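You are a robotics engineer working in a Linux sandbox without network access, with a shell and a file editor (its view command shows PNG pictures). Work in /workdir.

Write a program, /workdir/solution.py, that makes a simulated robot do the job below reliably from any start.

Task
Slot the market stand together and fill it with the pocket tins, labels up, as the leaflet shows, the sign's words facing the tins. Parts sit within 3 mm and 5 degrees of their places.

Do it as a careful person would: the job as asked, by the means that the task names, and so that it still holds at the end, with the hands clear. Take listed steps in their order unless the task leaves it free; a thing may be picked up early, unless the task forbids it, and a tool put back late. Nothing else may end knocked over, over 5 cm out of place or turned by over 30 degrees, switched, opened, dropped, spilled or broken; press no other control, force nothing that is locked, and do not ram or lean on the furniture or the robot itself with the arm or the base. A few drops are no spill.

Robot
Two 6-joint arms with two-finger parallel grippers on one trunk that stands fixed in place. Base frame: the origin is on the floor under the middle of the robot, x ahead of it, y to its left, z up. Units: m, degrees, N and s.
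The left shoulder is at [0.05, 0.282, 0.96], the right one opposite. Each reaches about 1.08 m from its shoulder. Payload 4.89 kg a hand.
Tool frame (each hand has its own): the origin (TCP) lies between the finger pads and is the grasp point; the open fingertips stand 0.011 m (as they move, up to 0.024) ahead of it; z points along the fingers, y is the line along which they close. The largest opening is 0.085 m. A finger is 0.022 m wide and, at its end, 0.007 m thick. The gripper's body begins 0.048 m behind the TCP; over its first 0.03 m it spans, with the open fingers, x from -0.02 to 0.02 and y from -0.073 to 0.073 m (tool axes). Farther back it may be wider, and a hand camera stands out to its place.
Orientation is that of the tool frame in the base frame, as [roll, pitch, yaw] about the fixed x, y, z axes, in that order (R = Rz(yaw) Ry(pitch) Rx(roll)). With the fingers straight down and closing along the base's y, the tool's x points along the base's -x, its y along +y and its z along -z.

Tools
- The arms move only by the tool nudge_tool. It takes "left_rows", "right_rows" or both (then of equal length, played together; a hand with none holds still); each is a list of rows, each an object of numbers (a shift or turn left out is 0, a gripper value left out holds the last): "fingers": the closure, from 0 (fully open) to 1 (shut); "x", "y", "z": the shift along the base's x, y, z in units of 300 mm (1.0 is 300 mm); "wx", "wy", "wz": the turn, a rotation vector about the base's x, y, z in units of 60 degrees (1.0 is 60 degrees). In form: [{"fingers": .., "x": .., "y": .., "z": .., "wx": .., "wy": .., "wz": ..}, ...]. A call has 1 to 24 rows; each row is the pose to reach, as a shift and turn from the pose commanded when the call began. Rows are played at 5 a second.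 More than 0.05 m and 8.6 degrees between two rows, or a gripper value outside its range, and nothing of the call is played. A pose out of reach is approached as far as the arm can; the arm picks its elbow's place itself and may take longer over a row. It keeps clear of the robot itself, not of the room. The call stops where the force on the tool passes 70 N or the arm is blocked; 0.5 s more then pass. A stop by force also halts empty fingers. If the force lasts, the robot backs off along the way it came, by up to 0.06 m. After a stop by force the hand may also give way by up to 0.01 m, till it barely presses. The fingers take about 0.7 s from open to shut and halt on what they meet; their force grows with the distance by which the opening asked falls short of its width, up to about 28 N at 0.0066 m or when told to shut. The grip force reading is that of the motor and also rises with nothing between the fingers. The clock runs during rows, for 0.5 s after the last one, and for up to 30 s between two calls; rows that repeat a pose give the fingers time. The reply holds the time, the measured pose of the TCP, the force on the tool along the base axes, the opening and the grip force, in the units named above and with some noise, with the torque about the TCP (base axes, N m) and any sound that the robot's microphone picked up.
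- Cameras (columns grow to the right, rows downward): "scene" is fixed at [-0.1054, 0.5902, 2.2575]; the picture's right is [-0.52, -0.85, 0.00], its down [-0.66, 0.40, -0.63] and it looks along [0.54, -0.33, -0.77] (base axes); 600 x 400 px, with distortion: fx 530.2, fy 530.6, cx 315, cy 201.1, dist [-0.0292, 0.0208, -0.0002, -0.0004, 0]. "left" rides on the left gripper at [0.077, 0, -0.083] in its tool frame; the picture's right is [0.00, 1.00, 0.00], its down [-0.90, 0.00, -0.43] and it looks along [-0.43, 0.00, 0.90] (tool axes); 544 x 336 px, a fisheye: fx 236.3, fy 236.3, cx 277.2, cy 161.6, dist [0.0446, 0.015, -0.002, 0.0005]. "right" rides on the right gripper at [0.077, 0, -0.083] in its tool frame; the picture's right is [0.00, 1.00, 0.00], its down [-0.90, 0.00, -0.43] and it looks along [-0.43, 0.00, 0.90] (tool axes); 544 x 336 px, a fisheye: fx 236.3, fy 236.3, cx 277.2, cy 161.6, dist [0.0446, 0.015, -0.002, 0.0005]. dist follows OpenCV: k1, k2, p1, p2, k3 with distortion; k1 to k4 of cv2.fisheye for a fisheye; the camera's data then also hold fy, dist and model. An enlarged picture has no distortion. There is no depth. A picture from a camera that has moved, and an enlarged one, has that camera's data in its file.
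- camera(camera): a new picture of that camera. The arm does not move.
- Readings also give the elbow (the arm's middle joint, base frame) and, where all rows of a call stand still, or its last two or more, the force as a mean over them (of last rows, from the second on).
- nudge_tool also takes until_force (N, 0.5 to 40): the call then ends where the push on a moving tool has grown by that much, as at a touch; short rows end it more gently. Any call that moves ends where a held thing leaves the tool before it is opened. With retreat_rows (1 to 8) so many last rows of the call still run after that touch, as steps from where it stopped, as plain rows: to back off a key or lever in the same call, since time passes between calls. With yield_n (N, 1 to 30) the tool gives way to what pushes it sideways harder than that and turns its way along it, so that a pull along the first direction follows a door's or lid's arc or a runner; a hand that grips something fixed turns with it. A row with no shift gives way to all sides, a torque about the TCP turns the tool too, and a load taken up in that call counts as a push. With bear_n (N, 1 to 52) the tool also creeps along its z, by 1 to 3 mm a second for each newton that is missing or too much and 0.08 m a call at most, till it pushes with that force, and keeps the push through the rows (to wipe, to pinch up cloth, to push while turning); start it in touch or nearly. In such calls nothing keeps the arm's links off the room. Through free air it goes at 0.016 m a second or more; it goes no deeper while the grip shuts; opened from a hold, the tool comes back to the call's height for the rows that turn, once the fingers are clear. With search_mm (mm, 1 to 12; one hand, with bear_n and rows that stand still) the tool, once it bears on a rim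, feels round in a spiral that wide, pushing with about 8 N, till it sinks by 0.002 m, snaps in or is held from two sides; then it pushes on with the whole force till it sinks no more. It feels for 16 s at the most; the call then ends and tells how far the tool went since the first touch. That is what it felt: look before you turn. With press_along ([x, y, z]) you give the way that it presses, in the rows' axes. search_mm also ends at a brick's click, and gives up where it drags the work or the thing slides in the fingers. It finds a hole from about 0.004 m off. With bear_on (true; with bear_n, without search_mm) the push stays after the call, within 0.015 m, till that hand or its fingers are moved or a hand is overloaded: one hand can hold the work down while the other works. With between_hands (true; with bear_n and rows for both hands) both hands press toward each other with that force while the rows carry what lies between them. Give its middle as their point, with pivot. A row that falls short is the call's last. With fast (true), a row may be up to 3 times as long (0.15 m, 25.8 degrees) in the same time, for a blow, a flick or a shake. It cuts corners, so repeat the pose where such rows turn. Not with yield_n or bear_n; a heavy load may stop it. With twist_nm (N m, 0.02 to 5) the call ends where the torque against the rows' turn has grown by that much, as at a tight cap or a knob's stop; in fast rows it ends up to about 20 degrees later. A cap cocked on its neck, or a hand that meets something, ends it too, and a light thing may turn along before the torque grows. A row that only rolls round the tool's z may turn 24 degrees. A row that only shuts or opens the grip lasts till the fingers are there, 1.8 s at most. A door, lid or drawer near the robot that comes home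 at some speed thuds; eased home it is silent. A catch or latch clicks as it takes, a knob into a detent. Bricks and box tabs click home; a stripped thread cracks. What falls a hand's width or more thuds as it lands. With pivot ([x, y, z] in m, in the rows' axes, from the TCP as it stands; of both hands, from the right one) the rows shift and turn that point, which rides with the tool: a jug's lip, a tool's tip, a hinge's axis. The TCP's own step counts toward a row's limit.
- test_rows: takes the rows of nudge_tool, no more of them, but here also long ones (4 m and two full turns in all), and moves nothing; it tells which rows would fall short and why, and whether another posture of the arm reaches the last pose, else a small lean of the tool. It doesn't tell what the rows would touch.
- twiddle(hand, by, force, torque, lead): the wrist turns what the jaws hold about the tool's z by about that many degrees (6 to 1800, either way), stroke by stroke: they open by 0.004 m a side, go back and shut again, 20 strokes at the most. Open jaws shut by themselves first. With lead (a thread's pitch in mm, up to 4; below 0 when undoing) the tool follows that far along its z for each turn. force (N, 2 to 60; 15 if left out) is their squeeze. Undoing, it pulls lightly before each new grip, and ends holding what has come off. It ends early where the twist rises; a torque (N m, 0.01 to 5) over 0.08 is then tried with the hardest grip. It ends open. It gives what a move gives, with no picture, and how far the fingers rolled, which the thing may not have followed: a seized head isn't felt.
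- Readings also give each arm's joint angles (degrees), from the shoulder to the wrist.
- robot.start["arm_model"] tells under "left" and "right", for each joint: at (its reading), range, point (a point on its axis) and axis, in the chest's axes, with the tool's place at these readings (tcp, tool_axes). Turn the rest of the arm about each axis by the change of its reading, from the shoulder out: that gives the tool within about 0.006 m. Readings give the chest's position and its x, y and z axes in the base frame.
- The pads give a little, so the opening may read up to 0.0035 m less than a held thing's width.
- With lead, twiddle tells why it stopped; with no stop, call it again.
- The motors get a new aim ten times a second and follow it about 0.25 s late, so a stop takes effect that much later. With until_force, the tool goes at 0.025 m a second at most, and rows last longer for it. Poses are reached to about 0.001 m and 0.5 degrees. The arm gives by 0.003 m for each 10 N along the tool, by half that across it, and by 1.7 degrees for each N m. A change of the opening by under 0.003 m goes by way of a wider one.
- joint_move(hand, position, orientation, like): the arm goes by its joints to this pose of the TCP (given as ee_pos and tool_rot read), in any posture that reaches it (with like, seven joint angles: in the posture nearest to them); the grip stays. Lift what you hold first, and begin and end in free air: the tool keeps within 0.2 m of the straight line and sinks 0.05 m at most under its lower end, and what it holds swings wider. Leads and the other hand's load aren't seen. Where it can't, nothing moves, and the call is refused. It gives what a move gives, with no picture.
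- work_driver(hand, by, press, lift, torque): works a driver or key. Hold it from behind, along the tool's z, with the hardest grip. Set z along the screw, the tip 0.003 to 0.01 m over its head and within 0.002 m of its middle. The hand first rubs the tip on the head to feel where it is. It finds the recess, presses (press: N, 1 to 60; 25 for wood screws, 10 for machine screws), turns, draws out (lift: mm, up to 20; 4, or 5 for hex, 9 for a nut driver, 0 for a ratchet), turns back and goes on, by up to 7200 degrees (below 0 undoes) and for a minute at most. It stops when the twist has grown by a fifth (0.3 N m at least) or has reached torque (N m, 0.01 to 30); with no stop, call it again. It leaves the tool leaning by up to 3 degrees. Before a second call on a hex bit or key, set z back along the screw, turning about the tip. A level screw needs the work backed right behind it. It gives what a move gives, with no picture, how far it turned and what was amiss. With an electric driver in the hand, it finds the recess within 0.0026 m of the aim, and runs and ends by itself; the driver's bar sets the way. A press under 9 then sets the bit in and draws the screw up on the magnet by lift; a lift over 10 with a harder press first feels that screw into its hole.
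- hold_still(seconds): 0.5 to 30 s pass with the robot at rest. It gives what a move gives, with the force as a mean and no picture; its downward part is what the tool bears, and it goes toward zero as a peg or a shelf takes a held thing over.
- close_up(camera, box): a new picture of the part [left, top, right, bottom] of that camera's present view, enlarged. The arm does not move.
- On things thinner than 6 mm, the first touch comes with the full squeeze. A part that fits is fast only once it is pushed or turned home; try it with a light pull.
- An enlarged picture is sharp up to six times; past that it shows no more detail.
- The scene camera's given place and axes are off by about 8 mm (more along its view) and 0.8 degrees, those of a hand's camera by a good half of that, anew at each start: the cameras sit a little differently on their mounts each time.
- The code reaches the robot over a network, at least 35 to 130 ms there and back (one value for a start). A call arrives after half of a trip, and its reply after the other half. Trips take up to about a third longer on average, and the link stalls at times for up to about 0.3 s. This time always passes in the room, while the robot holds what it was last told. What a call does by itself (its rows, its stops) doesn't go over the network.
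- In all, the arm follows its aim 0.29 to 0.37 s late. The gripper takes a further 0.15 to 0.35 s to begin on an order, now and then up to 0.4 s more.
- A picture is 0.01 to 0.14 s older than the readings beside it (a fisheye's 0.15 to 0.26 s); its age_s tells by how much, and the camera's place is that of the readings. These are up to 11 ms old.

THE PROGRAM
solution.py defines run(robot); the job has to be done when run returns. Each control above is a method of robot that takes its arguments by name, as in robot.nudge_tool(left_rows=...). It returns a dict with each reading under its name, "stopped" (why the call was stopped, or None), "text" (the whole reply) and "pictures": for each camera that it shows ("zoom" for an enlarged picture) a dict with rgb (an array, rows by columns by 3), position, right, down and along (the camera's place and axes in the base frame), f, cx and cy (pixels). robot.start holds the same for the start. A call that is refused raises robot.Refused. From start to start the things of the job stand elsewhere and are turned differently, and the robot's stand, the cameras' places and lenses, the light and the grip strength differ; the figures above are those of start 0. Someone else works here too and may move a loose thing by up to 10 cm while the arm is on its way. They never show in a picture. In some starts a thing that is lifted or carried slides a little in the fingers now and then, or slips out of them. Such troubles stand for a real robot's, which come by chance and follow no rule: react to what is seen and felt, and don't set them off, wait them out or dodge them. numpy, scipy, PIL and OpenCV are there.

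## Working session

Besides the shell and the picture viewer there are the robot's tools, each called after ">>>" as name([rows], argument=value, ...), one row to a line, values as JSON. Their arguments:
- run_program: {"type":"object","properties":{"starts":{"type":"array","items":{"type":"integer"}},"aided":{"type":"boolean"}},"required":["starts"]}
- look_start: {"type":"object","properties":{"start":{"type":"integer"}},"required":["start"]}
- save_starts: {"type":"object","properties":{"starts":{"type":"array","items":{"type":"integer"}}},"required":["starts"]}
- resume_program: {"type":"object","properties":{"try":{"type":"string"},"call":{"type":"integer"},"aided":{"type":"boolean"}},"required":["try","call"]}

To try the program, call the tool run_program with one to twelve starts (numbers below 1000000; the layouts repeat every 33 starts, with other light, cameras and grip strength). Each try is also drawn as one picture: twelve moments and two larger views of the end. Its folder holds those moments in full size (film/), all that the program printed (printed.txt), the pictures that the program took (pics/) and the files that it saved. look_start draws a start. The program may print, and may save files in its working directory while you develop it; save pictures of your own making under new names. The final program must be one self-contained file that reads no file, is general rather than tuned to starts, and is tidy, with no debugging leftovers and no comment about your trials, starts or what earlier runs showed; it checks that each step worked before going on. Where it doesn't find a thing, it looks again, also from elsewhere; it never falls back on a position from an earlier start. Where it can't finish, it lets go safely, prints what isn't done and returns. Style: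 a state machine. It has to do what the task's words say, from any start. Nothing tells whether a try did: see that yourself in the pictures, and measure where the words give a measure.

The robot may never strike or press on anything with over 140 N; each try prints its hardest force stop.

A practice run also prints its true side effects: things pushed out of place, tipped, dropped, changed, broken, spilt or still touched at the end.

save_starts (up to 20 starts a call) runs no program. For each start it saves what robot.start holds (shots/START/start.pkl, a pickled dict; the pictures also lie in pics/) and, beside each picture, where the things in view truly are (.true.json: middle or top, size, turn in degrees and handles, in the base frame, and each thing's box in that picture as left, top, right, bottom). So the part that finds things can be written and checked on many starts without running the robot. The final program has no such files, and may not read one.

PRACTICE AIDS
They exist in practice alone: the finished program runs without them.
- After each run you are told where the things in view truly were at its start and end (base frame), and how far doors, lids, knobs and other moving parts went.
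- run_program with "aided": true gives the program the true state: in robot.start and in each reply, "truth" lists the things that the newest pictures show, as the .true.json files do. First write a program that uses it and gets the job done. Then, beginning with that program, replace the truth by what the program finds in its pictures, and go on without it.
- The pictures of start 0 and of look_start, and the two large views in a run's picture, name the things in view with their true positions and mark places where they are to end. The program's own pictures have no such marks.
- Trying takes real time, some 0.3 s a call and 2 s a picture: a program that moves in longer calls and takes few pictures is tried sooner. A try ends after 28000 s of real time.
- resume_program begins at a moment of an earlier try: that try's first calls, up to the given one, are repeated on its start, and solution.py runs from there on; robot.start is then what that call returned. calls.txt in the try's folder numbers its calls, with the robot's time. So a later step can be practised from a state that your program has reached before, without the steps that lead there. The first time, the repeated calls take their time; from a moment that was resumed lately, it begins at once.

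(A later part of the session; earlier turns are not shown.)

View /workdir/pics/m1.png

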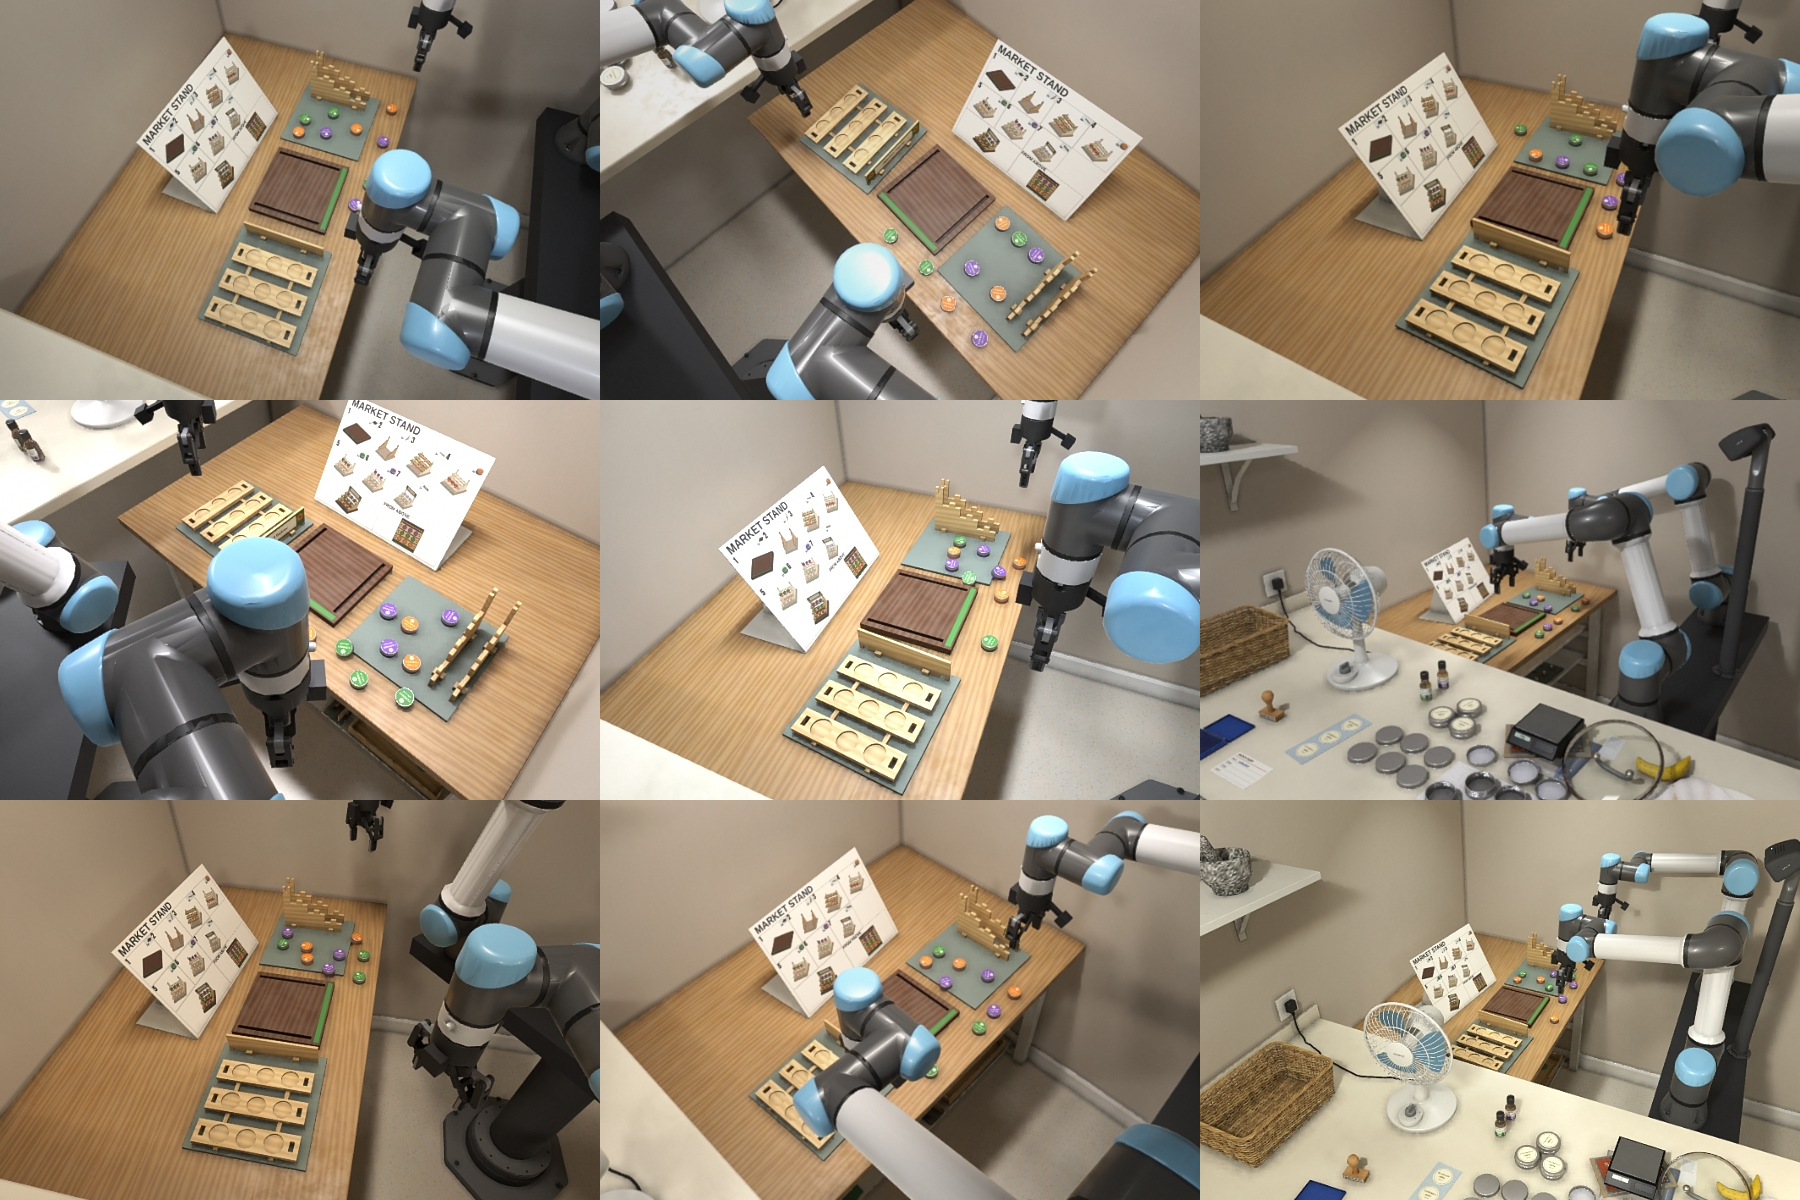

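```bash
cd /workdir; cat > lib0.py <<'E'
import numpy as np, cv2
from scipy.spatial.transform import Rotation as Rot
def rpy(r): return Rot.from_euler('xyz',r,degrees=True).as_matrix()
def Rz(a): return Rot.from_euler('z',a,degrees=True).as_matrix()
def Ry(a): return Rot.from_euler('y',a,degrees=True).as_matrix()
def Rx(a): return Rot.from_euler('x',a,degrees=True).as_matrix()
DOWN=np.diag([-1.,1,-1])
class B:
    def __init__(s,robot):
        s.r=robot; s.last=robot.start
        s.p={h:np.array(robot.start[h+'_ee_pos']) for h in('left','right')}
        s.R={h:rpy(robot.start[h+'_tool_rot']) for h in('left','right')}
    def go(s,h,p,R=None,f=None,step=0.04,**k):
        p=np.array(p,float); R=s.R[h] if R is None else R
        d=p-s.p[h]; w=Rot.from_matrix(R@s.R[h].T).as_rotvec(degrees=True)
        n=max(1,int(np.ceil(max(np.linalg.norm(d)/step,np.linalg.norm(w)/8))))
        calls=int(np.ceil(n/22)); m=int(np.ceil(n/calls))
        for c in range(calls):
            rows=[]
            for i in list(range(1,m+1))+[m]:
                a=i/m/calls
                r=dict(zip(['x','y','z','wx','wy','wz'],[float(v) for v in list(d*a/.3)+list(w*a/60)]))
                if f is not None: r['fingers']=f
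                rows.append(r)
            s.last=s.r.nudge_tool(**{h+'_rows':rows},**k)
        s.p[h]=p; s.R[h]=R
        print(h,'->',p.round(4),s.last[h+'_ee_pos'],s.last[h+'_tool_rot'],s.last['stopped'],s.last[h+'_joint angles'],list(s.last['pictures']),s.last['time_s'])
        return s.last
E
cat lib0.py > solution.py; cat >> solution.py <<'E'
def run(robot):
    b=B(robot)
    r=robot.close_up(camera='scene',box=[340,30,560,230]); print(r['text']); print({k:(v.shape if k=='rgb' else v) for k,v in r['pictures']['zoom'].items()})
    # leaflet from right hand
    b.go('left',[0.6,0.45,1.1])
    r=b.go('right',[0.85,0.0,1.08],Ry(-35)@DOWN); print(r['text'])
    r=robot.camera(camera='right'); print(r['text'])
    r=robot.close_up(camera='right',box=[150,60,400,260]); print(r['text']); print({k:(v.shape if k=='rgb' else v) for k,v in r['pictures']['zoom'].items()})
    r=b.go('right',[0.78,0.0,0.98],Ry(0)@DOWN)
    r=robot.camera(camera='right')
    r=b.go('right',[0.80,-0.25,0.98],Ry(0)@DOWN)
    r=robot.camera(camera='right')
    r=b.go('left',[0.80,0.3,0.95],Ry(0)@DOWN)
    r=robot.camera(camera='left')
E
```

```text
(no output)
```

>>> run_program(starts=[3], aided=true)

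```text
start 3: the program ran to its end; ended at 12 s after 11 calls; force stops 0; side effects: none; picture: runs/004_start3/film.png
truly, at the start (base frame, m): stand plinth middle [0.838, 0.002, 0.751], turned -90.0 degrees; stepped side middle [0.837, -0.357, 0.825], turned -90.0 degrees; stepped side middle [0.837, -0.409, 0.825], turned -90.0 degrees; tin shelf middle [0.807, 0.401, 0.762], turned 8.0 degrees; calendula pocket tin middle [0.767, -0.298, 0.758], turned 128.0 degrees; calendula pocket tin middle [0.658, -0.23, 0.749], turned -57.0 degrees; calendula pocket tin middle [0.913, -0.179, 0.758], turned -16.0 degrees; tin shelf middle [0.817, 0.324, 0.762], turned 8.0 degrees; comfrey pocket tin middle [0.67, 0.004, 0.749], turned -175.0 degrees; comfrey pocket tin middle [0.681, -0.124, 0.749], turned 177.0 degrees; comfrey pocket tin middle [0.913, -0.239, 0.758], turned 84.0 degrees; tin shelf middle [0.827, 0.246, 0.762], turned 8.0 degrees; lavender pocket tin middle [0.765, -0.208, 0.758], turned -112.0 degrees; lavender pocket tin middle [0.657, -0.342, 0.749], turned 27.0 degrees; lavender pocket tin middle [0.913, -0.299, 0.758], turned -176.0 degrees; green sign middle [0.836, 0.177, 0.78], turned 8.0 degrees
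truly, at the end (base frame, m): stand plinth middle [0.838, 0.002, 0.751], turned -90.0 degrees; stepped side middle [0.837, -0.357, 0.825], turned -90.0 degrees; stepped side middle [0.837, -0.409, 0.825], turned -90.0 degrees; tin shelf middle [0.807, 0.401, 0.762], turned 8.0 degrees; calendula pocket tin middle [0.767, -0.298, 0.758], turned 128.0 degrees; calendula pocket tin middle [0.658, -0.23, 0.749], turned -57.0 degrees; calendula pocket tin middle [0.913, -0.179, 0.758], turned -16.0 degrees; tin shelf middle [0.817, 0.324, 0.762], turned 8.0 degrees; comfrey pocket tin middle [0.67, 0.004, 0.749], turned -175.0 degrees; comfrey pocket tin middle [0.681, -0.124, 0.749], turned 177.0 degrees; comfrey pocket tin middle [0.913, -0.239, 0.758], turned 84.0 degrees; tin shelf middle [0.827, 0.246, 0.762], turned 8.0 degrees; lavender pocket tin middle [0.765, -0.208, 0.758], turned -112.0 degrees; lavender pocket tin middle [0.657, -0.342, 0.749], turned 27.0 degrees; lavender pocket tin middle [0.913, -0.299, 0.758], turned -176.0 degrees; green sign middle [0.836, 0.177, 0.78], turned 8.0 degrees
1.96 times; it has an f, cx and cy of its own
{'position': array([ 0.509 , -0.2788,  1.7822]), 'right': array([ 0.7335, -0.6797,  0.    ]), 'down': array([-0.6293, -0.6792, -0.3777]), 'along': array([ 0.2567,  0.2771, -0.9259]), 'f': 785.2, 'cx': 32.7, 'cy': 338.4, 'age_s': 0.124, 'rgb': (396, 600, 3)}
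left -> [0.6  0.45 1.1 ] [0.6021, 0.4495, 1.099] [-180.0, 0.1, 180.0] None [-17.4, 4.9, 0.0, 91.3, 96.3, 89.9, -17.5] [] 2.0
right -> [0.85 0.   1.08] [0.8503, -0.0007, 1.0814] [-179.9, 34.7, -179.9] None [22.8, 43.1, 0.0, 53.4, 129.0, 102.7, 18.9] [] 5.0
time_s: 5.0
left_ee_pos: [0.602, 0.4493, 1.0992]
left_tool_rot: [-180.0, 0.0, 180.0]
left_force: [-0.8, -1.0, -0.5]
left_ft_torque: [-0.02, -0.02, -0.02]
left_grip_width: 0.0851
left_grip_force: 0.0
left_joint angles: [-17.4, 4.9, 0.0, 91.3, 96.2, 90.0, -17.4]
left_elbow: [0.0968, 0.4226, 1.3804]
right_ee_pos: [0.8503, -0.0007, 1.0814]
right_tool_rot: [-179.9, 34.7, -179.9]
right_force: [0.2, 0.1, -0.1]
right_ft_torque: [0.01, -0.02, 0.0]
right_grip_width: 0.0853
right_grip_force: 0.1
right_joint angles: [22.8, 43.1, 0.0, 53.4, 129.0, 102.7, 18.9]
right_elbow: [0.3258, -0.3004, 1.2707]
right joints allow a turn about the tool's z of: [150.0, -190.0]
chest position: [0.0, -0.0001, 0.9601]
chest axes: [[1.0, 0.0001, 0.0], [-0.0001, 1.0, 0.0], [0.0, 0.0, 1.0]]
taken
1.89 times; it has an f, cx and cy of its own
{'position': array([7.3940e-01, 9.0000e-04, 1.1068e+00]), 'right': array([-2.e-03,  1.e+00, -5.e-04]), 'down': array([0.4971, 0.0014, 0.8676]), 'along': array([ 0.8676,  0.0014, -0.4971]), 'f': 445.5, 'cx': 277.5, 'cy': 275.8, 'age_s': 0.197, 'rgb': (544, 544, 3)}
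right -> [0.78 0.   0.98] [0.7803, 0.0013, 0.9802] [179.8, 0.1, -179.8] None [21.0, 51.1, 0.0, 39.6, 90.9, 89.9, 20.9] [] 7.0
right -> [ 0.8  -0.25  0.98] [0.8012, -0.2476, 0.9775] [179.8, 0.1, -179.9] None [2.9, 38.3, 0.0, 62.5, 101.0, 89.8, 2.8] [] 9.5
left -> [0.8  0.3  0.95] [0.8023, 0.3001, 0.9486] [-180.0, 0.0, 179.9] None [-1.1, 38.0, 0.0, 67.3, 105.4, 90.0, -1.1] [] 12.1
```

```bash
cd /workdir; ls -R runs/004_start3; cat runs/004_start3/calls.txt; cat runs/004_start3/printed.txt | head -20
```

```text
runs/004_start3:
calls.txt
film
film.png
pics
printed.txt
solution.py

runs/004_start3/film:
00_0s.png
01_0s.png
02_5s.png
03_5s.png
04_5s.png
05_5s.png
06_12s.png
07_12s.png
08_12s.png
09_12s.png
10_12s.png
11_12s.png

runs/004_start3/pics:
000_left.json
000_left.png
000_right.json
000_right.png
000_scene.json
000_scene.png
001_zoom.json
001_zoom.png
004_right.json
004_right.png
006_zoom.json
006_zoom.png
008_right.json
008_right.png
010_right.json
010_right.png
013_left.json
013_left.png
1 0.1 s close_up
2 2.0 s nudge_tool
3 5.0 s nudge_tool
4 5.0 s camera
5 5.1 s close_up
6 7.0 s nudge_tool
7 7.1 s camera
8 9.5 s nudge_tool
9 9.5 s camera
10 12.1 s nudge_tool
11 12.1 s camera
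1.96 times; it has an f, cx and cy of its own
{'position': array([ 0.509 , -0.2788,  1.7822]), 'right': array([ 0.7335, -0.6797,  0.    ]), 'down': array([-0.6293, -0.6792, -0.3777]), 'along': array([ 0.2567,  0.2771, -0.9259]), 'f': 785.2, 'cx': 32.7, 'cy': 338.4, 'age_s': 0.124, 'rgb': (396, 600, 3)}
left -> [0.6  0.45 1.1 ] [0.6021, 0.4495, 1.099] [-180.0, 0.1, 180.0] None [-17.4, 4.9, 0.0, 91.3, 96.3, 89.9, -17.5] [] 2.0
right -> [0.85 0.   1.08] [0.8503, -0.0007, 1.0814] [-179.9, 34.7, -179.9] None [22.8, 43.1, 0.0, 53.4, 129.0, 102.7, 18.9] [] 5.0
time_s: 5.0
left_ee_pos: [0.602, 0.4493, 1.0992]
left_tool_rot: [-180.0, 0.0, 180.0]
left_force: [-0.8, -1.0, -0.5]
left_ft_torque: [-0.02, -0.02, -0.02]
left_grip_width: 0.0851
left_grip_force: 0.0
left_joint angles: [-17.4, 4.9, 0.0, 91.3, 96.2, 90.0, -17.4]
left_elbow: [0.0968, 0.4226, 1.3804]
right_ee_pos: [0.8503, -0.0007, 1.0814]
right_tool_rot: [-179.9, 34.7, -179.9]
right_force: [0.2, 0.1, -0.1]
right_ft_torque: [0.01, -0.02, 0.0]
right_grip_width: 0.0853
right_grip_force: 0.1
right_joint angles: [22.8, 43.1, 0.0, 53.4, 129.0, 102.7, 18.9]
```

View /workdir/runs/004_start3/pics/001_zoom.png

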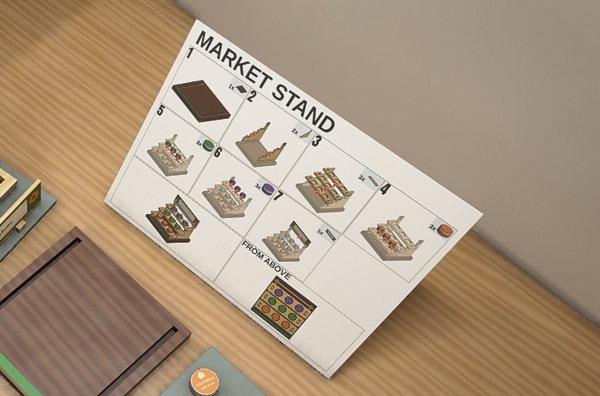

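```bash
cd /workdir; cat > mont.py <<'E'
import sys
from PIL import Image
# usage: mont.py out cols scale rot files...
out,cols,sc,rot=sys.argv[1],int(sys.argv[2]),float(sys.argv[3]),int(sys.argv[4])
I=[Image.open(f).convert('RGB').rotate(rot,expand=True) for f in sys.argv[5:]]
I=[i.resize((int(i.width*sc),int(i.height*sc)),Image.LANCZOS) for i in I]
w=max(i.width for i in I);h=max(i.height for i in I)
W=Image.new('RGB',(w*cols,h*((len(I)+cols-1)//cols)))
for k,i in enumerate(I): W.paste(i,(w*(k%cols),h*(k//cols)))
W.save(out)
E
cd runs/004_start3/pics; python3 ../../../mont.py ../../../pics/m.png 2 1.4 180 004_right.png 008_right.png 010_right.png 013_left.png
```

```text
(no output)
```

View /workdir/pics/m.png

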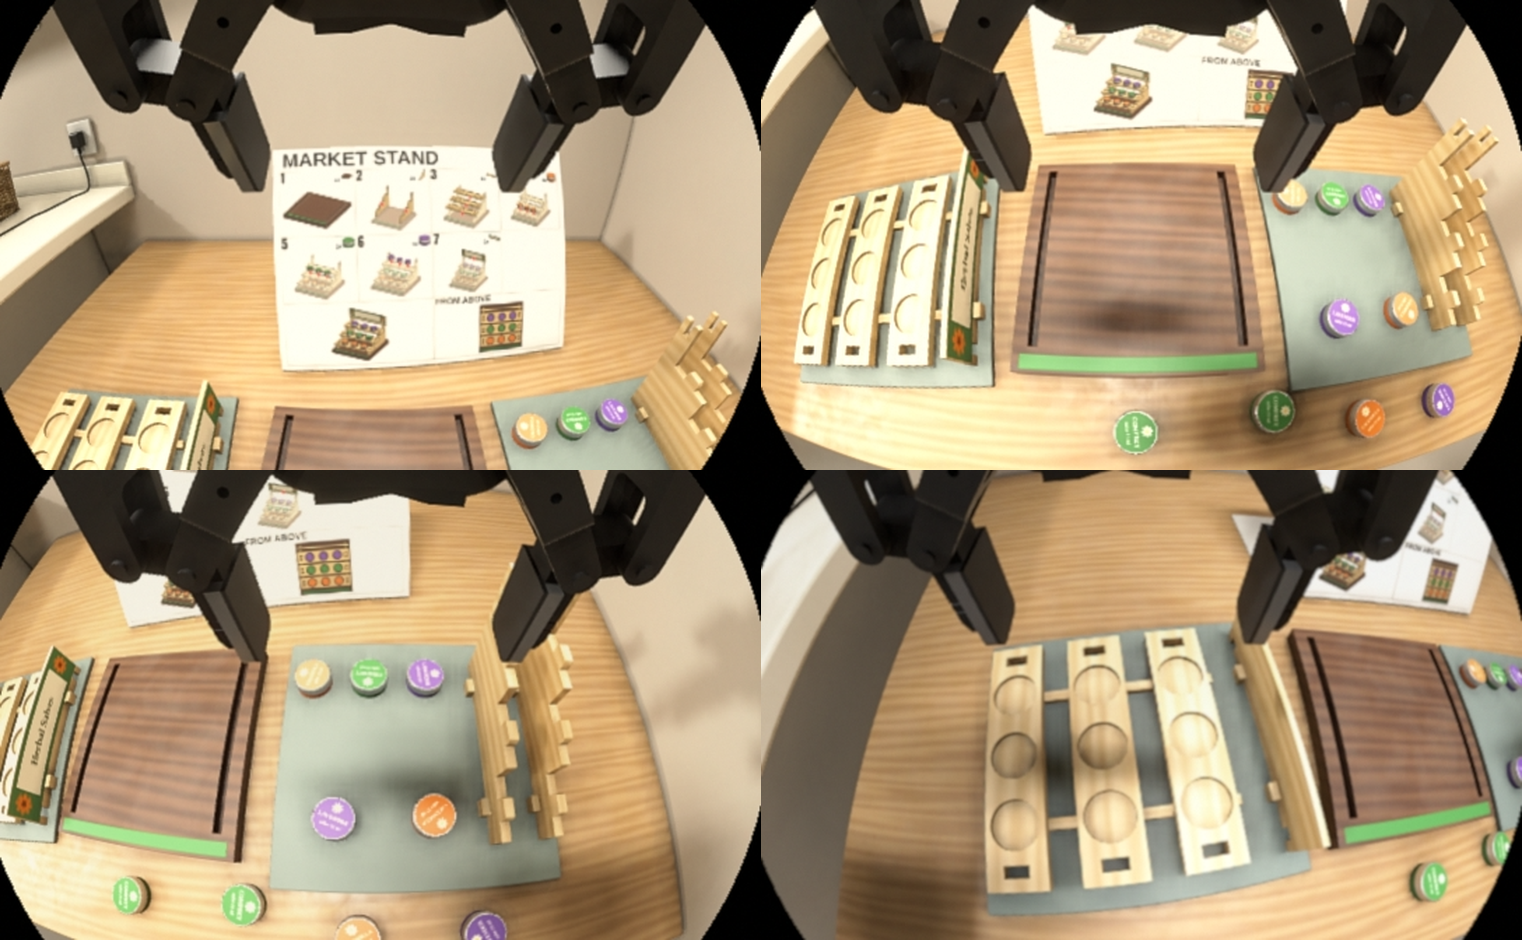

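```bash
cd /workdir; cat lib0.py > solution.py; cat >> solution.py <<'E'
def zoom(robot,h,cx,cy,w):
    r=robot.close_up(camera=h,box=[cx-w/2,cy-w/2*336/544,cx+w/2,cy+w/2*336/544]); z=r['pictures']['zoom']
    print(r['text'],{k:(v.shape if k=='rgb' else v) for k,v in z.items()})
def run(robot):
    b=B(robot)
    b.go('left',[0.6,0.45,1.1])
    r=b.go('right',[0.88,0.0,1.06],Ry(-35)@DOWN)
    r=robot.camera(camera='right')
    for cy in (200,150,95):
        for cx in (310,190):
            zoom(robot,'right',cx,cy,130)
    # sides seen from the left
    r=b.go('right',[0.837,-0.24,0.95],Rz(-90)@Ry(-40)@DOWN)
    r=robot.camera(camera='right')
    zoom(robot,'right',277,130,260)
    r=b.go('right',[0.837,-0.20,0.93],Rz(-90)@Ry(-55)@DOWN)
    r=robot.camera(camera='right')
    zoom(robot,'right',277,160,260)
    r=b.go('right',[0.837,-0.20,1.05],Rz(-90)@Ry(0)@DOWN)
    r=b.go('right',[0.87,-0.383,1.0],Ry(20)@DOWN)
    r=robot.camera(camera='right')
    zoom(robot,'right',277,160,260)
    r=b.go('right',[0.87,0,1.0],Ry(20)@DOWN)
    r=robot.camera(camera='right')
    zoom(robot,'right',277,160,300)
    r=b.go('right',[0.837,0.05,0.9],Rz(90)@Ry(-25)@DOWN)
    r=robot.camera(camera='right')
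    zoom(robot,'right',277,140,300)
    r=b.go('right',[0.7,-0.2,1.05],DOWN)
    r=b.go('left',[0.83,0.3,0.95],Ry(20)@DOWN)
    r=robot.camera(camera='left')
    zoom(robot,'left',277,160,300)
E
```

```text
(no output)
```

>>> run_program(starts=[3])

```text
start 3: the program ran to its end; ended at 25 s after 29 calls; force stops 0; side effects: none; picture: runs/005_start3/film.png
truly, at the start (base frame, m): stand plinth middle [0.838, 0.002, 0.751], turned -90.0 degrees; stepped side middle [0.837, -0.357, 0.825], turned -90.0 degrees; stepped side middle [0.837, -0.409, 0.825], turned -90.0 degrees; tin shelf middle [0.807, 0.401, 0.762], turned 8.0 degrees; calendula pocket tin middle [0.767, -0.298, 0.758], turned 128.0 degrees; calendula pocket tin middle [0.658, -0.23, 0.749], turned -57.0 degrees; calendula pocket tin middle [0.913, -0.179, 0.758], turned -16.0 degrees; tin shelf middle [0.817, 0.324, 0.762], turned 8.0 degrees; comfrey pocket tin middle [0.67, 0.004, 0.749], turned -175.0 degrees; comfrey pocket tin middle [0.681, -0.124, 0.749], turned 177.0 degrees; comfrey pocket tin middle [0.913, -0.239, 0.758], turned 84.0 degrees; tin shelf middle [0.827, 0.246, 0.762], turned 8.0 degrees; lavender pocket tin middle [0.765, -0.208, 0.758], turned -112.0 degrees; lavender pocket tin middle [0.657, -0.342, 0.749], turned 27.0 degrees; lavender pocket tin middle [0.913, -0.299, 0.758], turned -176.0 degrees; green sign middle [0.836, 0.177, 0.78], turned 8.0 degrees
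truly, at the end (base frame, m): stand plinth middle [0.838, 0.002, 0.751], turned -90.0 degrees; stepped side middle [0.837, -0.357, 0.825], turned -90.0 degrees; stepped side middle [0.837, -0.409, 0.825], turned -90.0 degrees; tin shelf middle [0.807, 0.401, 0.762], turned 8.0 degrees; calendula pocket tin middle [0.767, -0.298, 0.758], turned 128.0 degrees; calendula pocket tin middle [0.658, -0.23, 0.749], turned -57.0 degrees; calendula pocket tin middle [0.913, -0.179, 0.758], turned -16.0 degrees; tin shelf middle [0.817, 0.324, 0.762], turned 8.0 degrees; comfrey pocket tin middle [0.67, 0.004, 0.749], turned -175.0 degrees; comfrey pocket tin middle [0.681, -0.124, 0.749], turned 177.0 degrees; comfrey pocket tin middle [0.913, -0.239, 0.758], turned 84.0 degrees; tin shelf middle [0.827, 0.246, 0.762], turned 8.0 degrees; lavender pocket tin middle [0.765, -0.208, 0.758], turned -112.0 degrees; lavender pocket tin middle [0.657, -0.342, 0.749], turned 27.0 degrees; lavender pocket tin middle [0.913, -0.299, 0.758], turned -176.0 degrees; green sign middle [0.836, 0.177, 0.78], turned 8.0 degrees
-0.2, 0.929] [180.0, 54.9, 90.1] None [19.6, 66.4, 0.0, 26.4, 67.4, 140.5, 121.6] [] 10.3
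1.84 times; it has an f, cx and cy of its own {'position': array([ 0.8359, -0.0863,  0.9146]), 'right': array([ 1.0e+00,  1.9e-03, -8.0e-04]), 'down': array([ 0.001 , -0.1664,  0.9861]), 'along': array([ 0.0017, -0.9861, -0.1664]), 'f': 434.3, 'cx': 272.3, 'cy': 275.4, 'age_s': 0.206, 'rgb': (544, 544, 3)}
right -> [ 0.837 -0.2    1.05 ] [0.8375, -0.2001, 1.0485] [-180.0, 0.1, 90.0] None [6.3, 46.2, 0.0, 38.4, 84.6, 90.1, 96.3] [] 12.8
right -> [ 0.87  -0.383  1.   ] [0.8598, -0.3309, 1.0144] [-176.9, -14.0, 153.2] None [-4.0, 64.7, 0.0, 5.6, 56.2, 87.5, 22.1] [] 15.3
1.84 times; it has an f, cx and cy of its own {'position': array([ 0.8125, -0.3001,  1.1143]), 'right': array([ 0.438 ,  0.8974, -0.0532]), 'down': array([ 0.8854, -0.4204,  0.1984]), 'along': array([ 0.1557, -0.1339, -0.9787]), 'f': 434.3, 'cx': 272.3, 'cy': 275.4, 'age_s': 0.191, 'rgb': (544, 544, 3)}
right -> [0.87 0.   1.  ] [0.8589, -0.3024, 1.0125] [-176.8, -13.8, 153.2] None [-2.1, 67.0, 0.0, 1.3, 54.4, 87.1, 24.0] [] 16.4
1.52 times; it has an f, cx and cy of its own {'position': array([ 0.8118, -0.2722,  1.1121]), 'right': array([ 0.4381,  0.8974, -0.0535]), 'down': array([ 0.8851, -0.4201,  0.2005]), 'along': array([ 0.1573, -0.1352, -0.9782]), 'f': 359.3, 'cx': 272.3, 'cy': 275.0, 'age_s': 0.193, 'rgb': (544, 544, 3)}
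right -> [0.837 0.05  0.9  ] [0.8238, -0.2507, 0.9131] [162.3, 26.4, -119.4] None [-6.7, 44.6, 0.0, 64.7, 101.4, 59.5, -73.6] [] 20.1
1.48 times; it has an f, cx and cy of its own {'position': array([ 0.7943, -0.3521,  0.9509]), 'right': array([-0.8961,  0.3498,  0.2731]), 'down': array([0.422 , 0.4813, 0.7682]), 'along': array([ 0.1373,  0.8037, -0.579 ]), 'f': 350.3, 'cx': 272.3, 'cy': 314.2, 'age_s': 0.194, 'rgb': (544, 544, 3)}
right -> [ 0.7  -0.2   1.05] [0.7688, -0.3461, 0.9733] [162.5, 15.6, -153.9] stopped in row 7 (right hand): the arm was blocked; the commanded pose is now the measured one [-12.9, 28.8, 0.0, 81.8, 111.3, 66.7, -41.3] [] 22.1
left -> [0.83 0.3  0.95] [0.8317, 0.2996, 0.9494] [179.9, -20.0, 179.9] None [-0.9, 60.1, 0.0, 24.1, 64.2, 90.4, -0.9] [] 24.6
1.52 times; it has an f, cx and cy of its own {'position': array([0.7881, 0.2991, 1.0547]), 'right': array([0.0019, 1.    , 0.001 ]), 'down': array([ 0.9955, -0.002 ,  0.0948]), 'along': array([ 9.480e-02,  8.000e-04, -9.955e-01]), 'f': 359.3, 'cx': 272.3, 'cy': 275.0, 'age_s': 0.183, 'rgb': (544, 544, 3)}
```

```bash
cd /workdir; ls runs/005_start3/pics/*.png; cd runs/005_start3/pics; python3 ../../../mont.py ../../../pics/m.png 3 1.0 180 $(ls *zoom.png | head -6 | sed -n '1p;2p;3p;4p;5p;6p');  python3 ../../../mont.py ../../../pics/m2.png 3 1.0 180 $(ls *zoom.png | tail -6)
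```

```text
runs/005_start3/pics/000_left.png
runs/005_start3/pics/000_right.png
runs/005_start3/pics/000_scene.png
runs/005_start3/pics/003_right.png
runs/005_start3/pics/004_zoom.png
runs/005_start3/pics/006_zoom.png
runs/005_start3/pics/007_zoom.png
runs/005_start3/pics/008_zoom.png
runs/005_start3/pics/009_zoom.png
runs/005_start3/pics/010_zoom.png
runs/005_start3/pics/012_right.png
runs/005_start3/pics/013_zoom.png
runs/005_start3/pics/016_right.png
runs/005_start3/pics/017_zoom.png
runs/005_start3/pics/021_right.png
runs/005_start3/pics/022_zoom.png
runs/005_start3/pics/024_right.png
runs/005_start3/pics/025_zoom.png
runs/005_start3/pics/027_right.png
runs/005_start3/pics/028_zoom.png
runs/005_start3/pics/032_left.png
runs/005_start3/pics/033_zoom.png
```

View /workdir/pics/m.png

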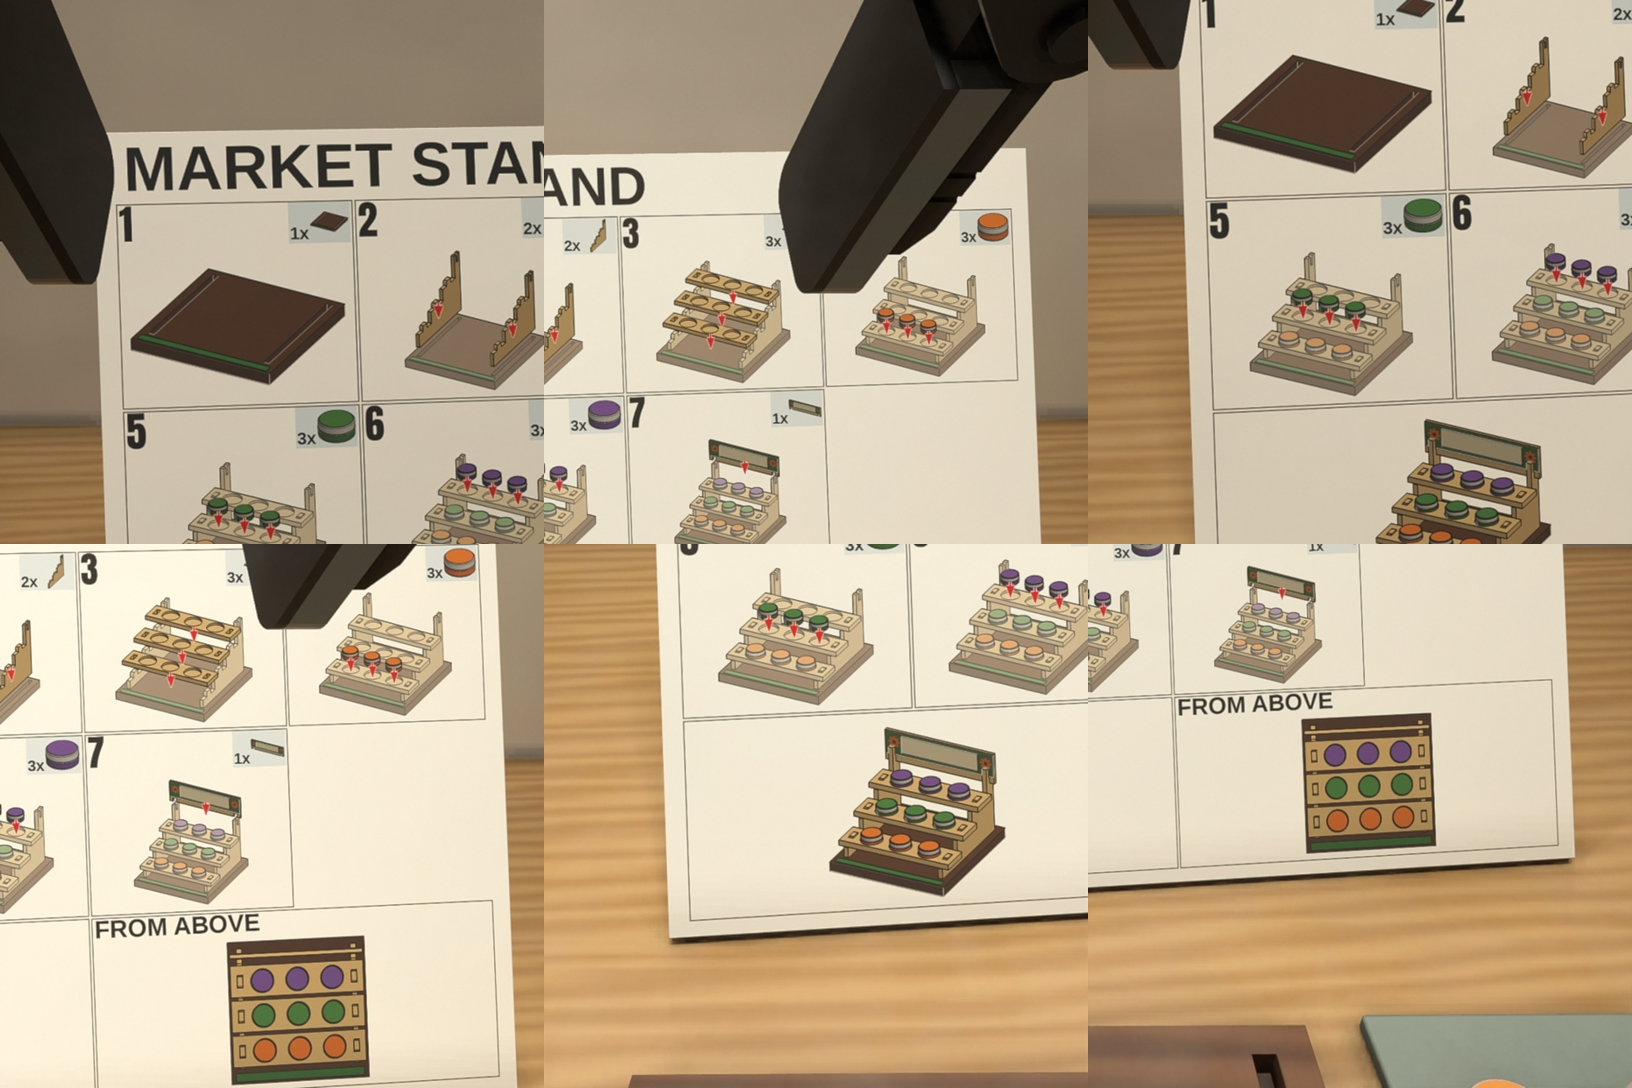

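View /workdir/pics/m2.png

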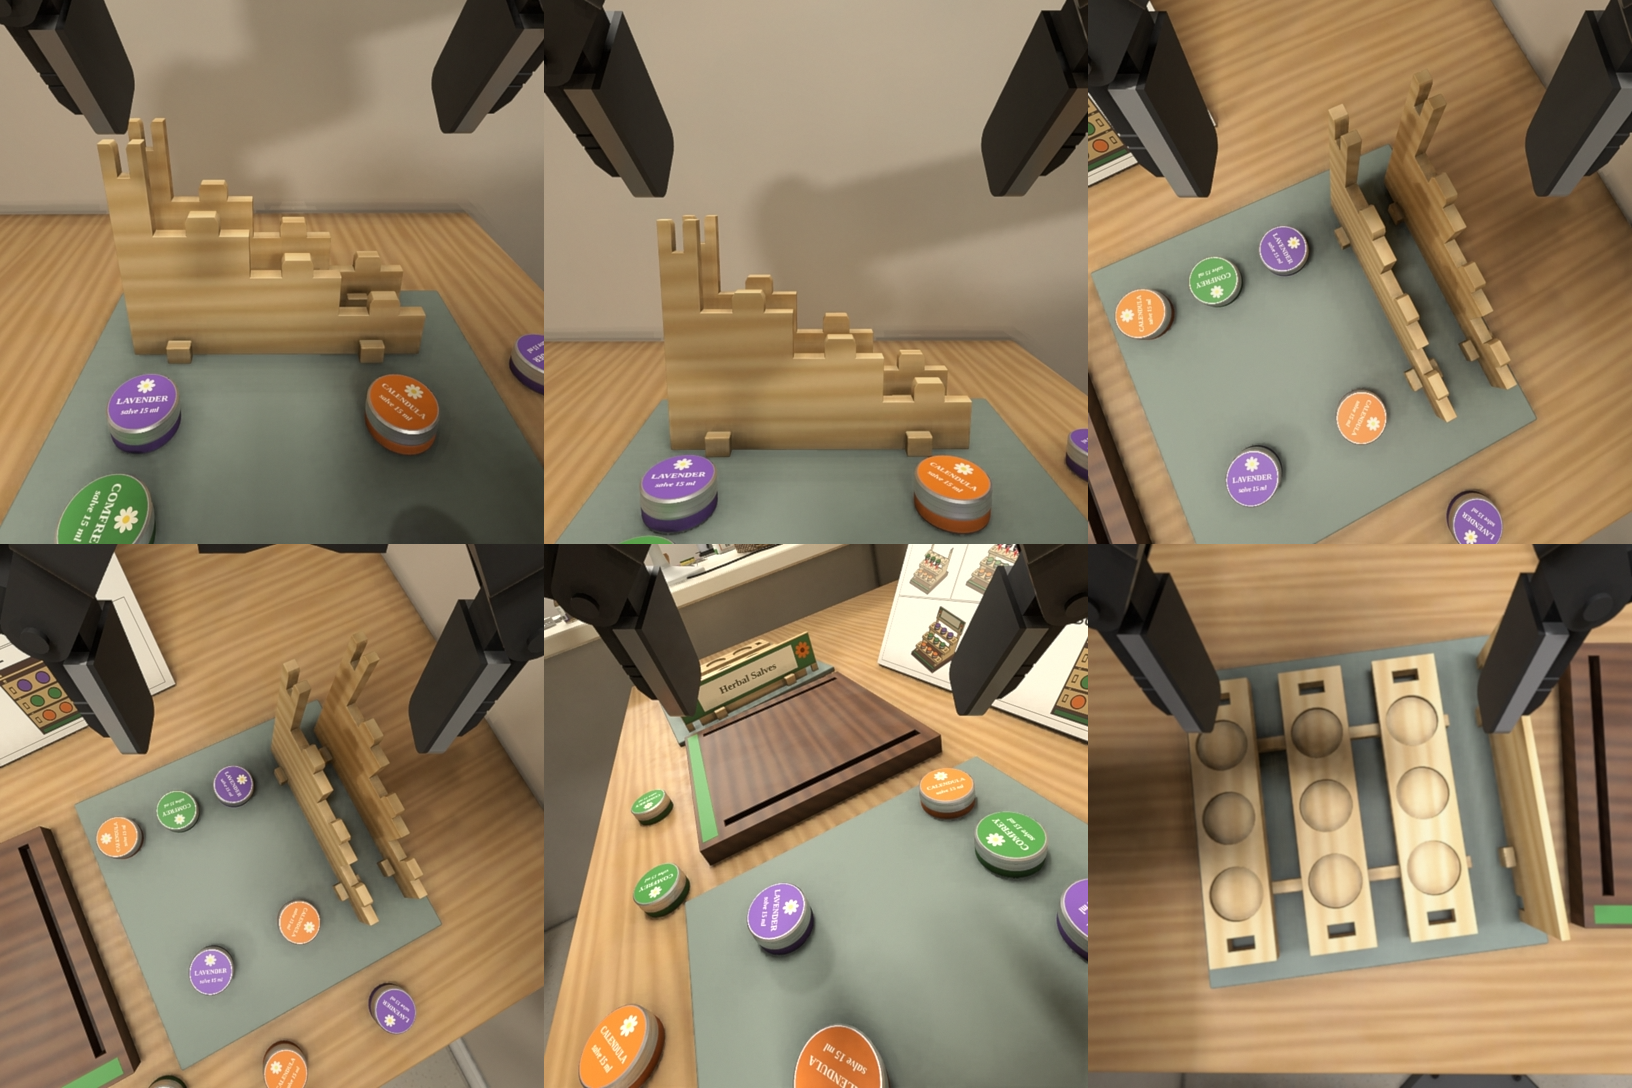

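View /workdir/runs/005_start3/film.png

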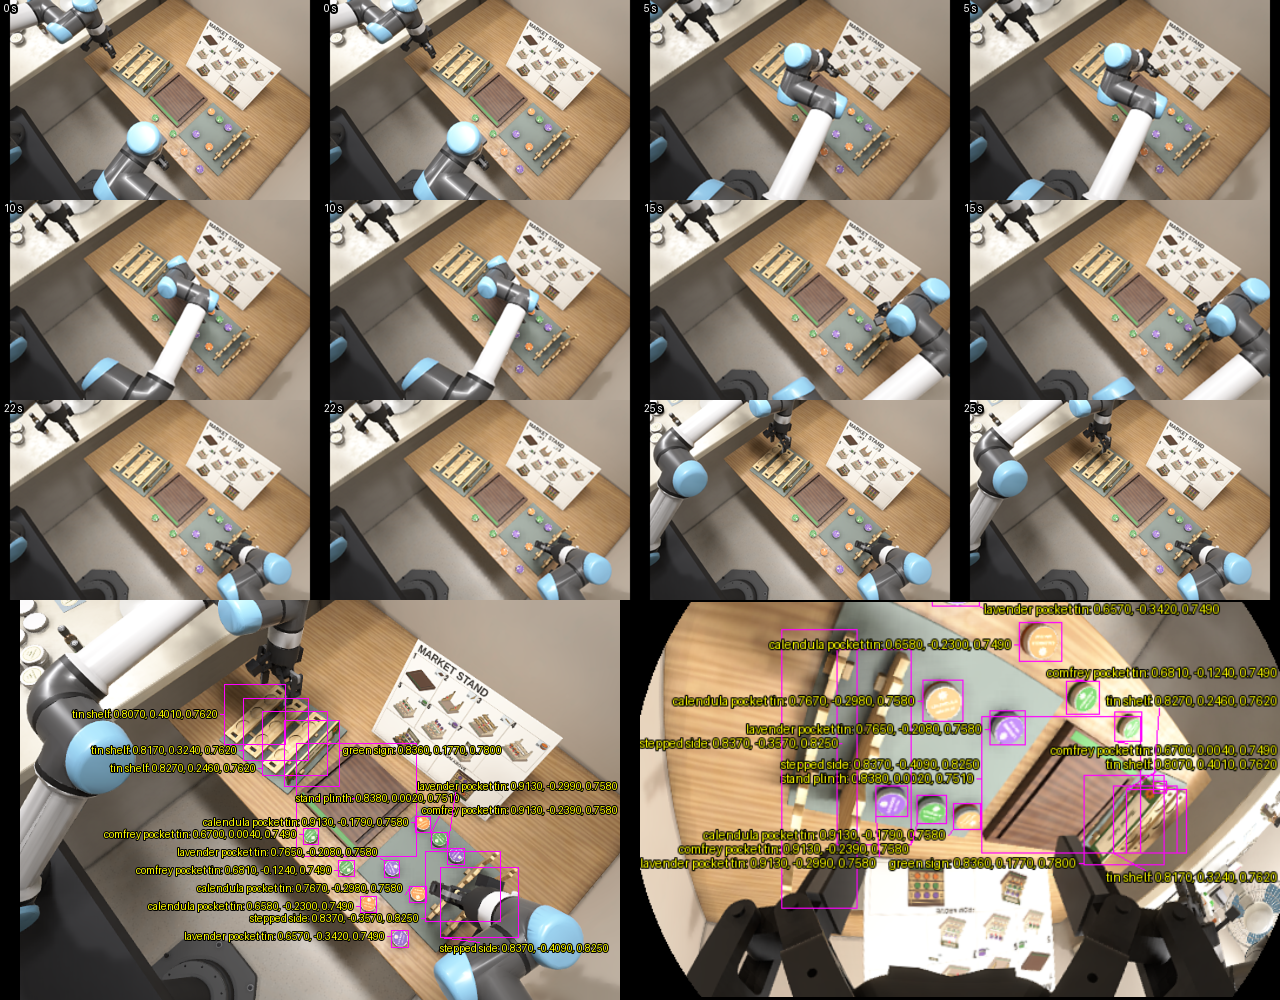

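```bash
cd /workdir; cat > kin.py <<'E'
import numpy as np, cv2
from scipy.spatial.transform import Rotation as Rot
def rpy(r): return Rot.from_euler('xyz',r,degrees=True).as_matrix()
def Rz(a): return Rot.from_euler('z',a,degrees=True).as_matrix()
def Ry(a): return Rot.from_euler('y',a,degrees=True).as_matrix()
def Rx(a): return Rot.from_euler('x',a,degrees=True).as_matrix()
DOWN=np.diag([-1.,1,-1])
class Kin:
    def __init__(s,start,h):
        m=start['arm_model'][h]; P=np.array(m['point'])+np.array(start['chest position']); A=np.array(m['axis'])
        s.base=P[0]; n=A[1]; u=np.cross(n,[0,0,1.])
        flat=lambda v: np.hypot(v@u,v[2])
        s.upper=flat(P[3]-P[1]); s.fore=flat(P[4]-P[3]); s.link=flat(P[6]-P[5]-np.array(m['tool_axes'][2])*((P[6]-P[5])@np.array(m['tool_axes'][2])))
        tcp=np.array(m['tcp'])+np.array(start['chest position']); z=np.array(m['tool_axes'][2])
        s.hand=(tcp-P[5])@z; s.off=(P[5]-P[0])@n; s.sign=A[6]@z
    def solve(s,p,R):
        w=p-s.hand*R[:,2]-s.base; r=np.hypot(w[0],w[1])
        a=np.arctan2(w[1],w[0])-np.arcsin(s.off/r)
        u=np.array([np.cos(a),np.sin(a),0]); n=np.array([-u[1],u[0],0])
        v=np.cross(R[:,2],n); sv=np.linalg.norm(v); v/=sv
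        q=w-s.link*v; D=np.hypot(q@u,q[2])
        c=(D*D-s.upper**2-s.fore**2)/(2*s.upper*s.fore)
        roll=np.degrees(np.arctan2(-(v@R[:,1]),-(v@R[:,0])))
        return dict(spare=s.upper+s.fore-D,base=np.degrees(a),elbow=np.degrees(np.arccos(np.clip(c,-1,1))),roll=-roll*s.sign,wrist=np.degrees(np.arcsin(sv)))
E
python3 - <<'E'
import pickle,sys
sys.path.insert(0,'/workdir')
from kin import *
d=pickle.load(open('/workdir/shots/3/start.pkl','rb'))
K={h:Kin(d,h) for h in('left','right')}
print(K['left'].__dict__,K['right'].__dict__)
for h,p,r,q in [('right',[0.8503,-0.0007,1.0814],[-179.9,34.7,-179.9],[22.8,43.1,0.0,53.4,129.0,102.7,18.9]),('right',[0.8375,-0.2001,1.0485],[-180.0,0.1,90.0],[6.3,46.2,0.0,38.4,84.6,90.1,96.3]),('right',[0.8238,-0.2507,0.9131],[162.3,26.4,-119.4],[-6.7,44.6,0.0,64.7,101.4,59.5,-73.6]),('left',[0.6021,0.4495,1.099],[-180.0,0.1,180.0],[-17.4,4.9,0.0,91.3,96.3,89.9,-17.5]),('left',[0.8317,0.2996,0.9494],[179.9,-20.0,179.9],[-0.9,60.1,0.0,24.1,64.2,90.4,-0.9])]:
    print({k:round(float(v),3) for k,v in K[h].solve(np.array(p),rpy(r)).items()},q)
E
```

```text
{'base': array([0.06  , 0.4199, 0.9601]), 'upper': np.float64(0.4250047786912144), 'fore': np.float64(0.3919916189493883), 'link': np.float64(0.10000775676103386), 'hand': np.float64(0.2420069200000001), 'off': np.float64(-0.13401208999999997), 'sign': np.float64(-1.0000001)} {'base': array([ 0.06  , -0.4201,  0.9601]), 'upper': np.float64(0.42496530866202664), 'fore': np.float64(0.3919559770821423), 'link': np.float64(0.09999089625672883), 'hand': np.float64(0.2420525400000002), 'off': np.float64(0.13401074999999998), 'sign': np.float64(1.00000052)}
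{'spare': 0.087, 'base': 22.795, 'elbow': 53.331, 'roll': 18.982, 'wrist': 77.217} [22.8, 43.1, 0.0, 53.4, 129.0, 102.7, 18.9]
{'spare': 0.046, 'base': 6.283, 'elbow': 38.492, 'roll': 96.283, 'wrist': 89.901} [6.3, 46.2, 0.0, 38.4, 84.6, 90.1, 96.3]
{'spare': 0.127, 'base': -6.673, 'elbow': 64.741, 'roll': -73.587, 'wrist': 59.459} [-6.7, 44.6, 0.0, 64.7, 101.4, 59.5, -73.6]
{'spare': 0.246, 'base': 17.43, 'elbow': 91.399, 'roll': -17.43, 'wrist': 89.97} [-17.4, 4.9, 0.0, 91.3, 96.3, 89.9, -17.5]
{'spare': 0.018, 'base': 0.882, 'elbow': 24.15, 'roll': -0.923, 'wrist': 89.564} [-0.9, 60.1, 0.0, 24.1, 64.2, 90.4, -0.9]
```

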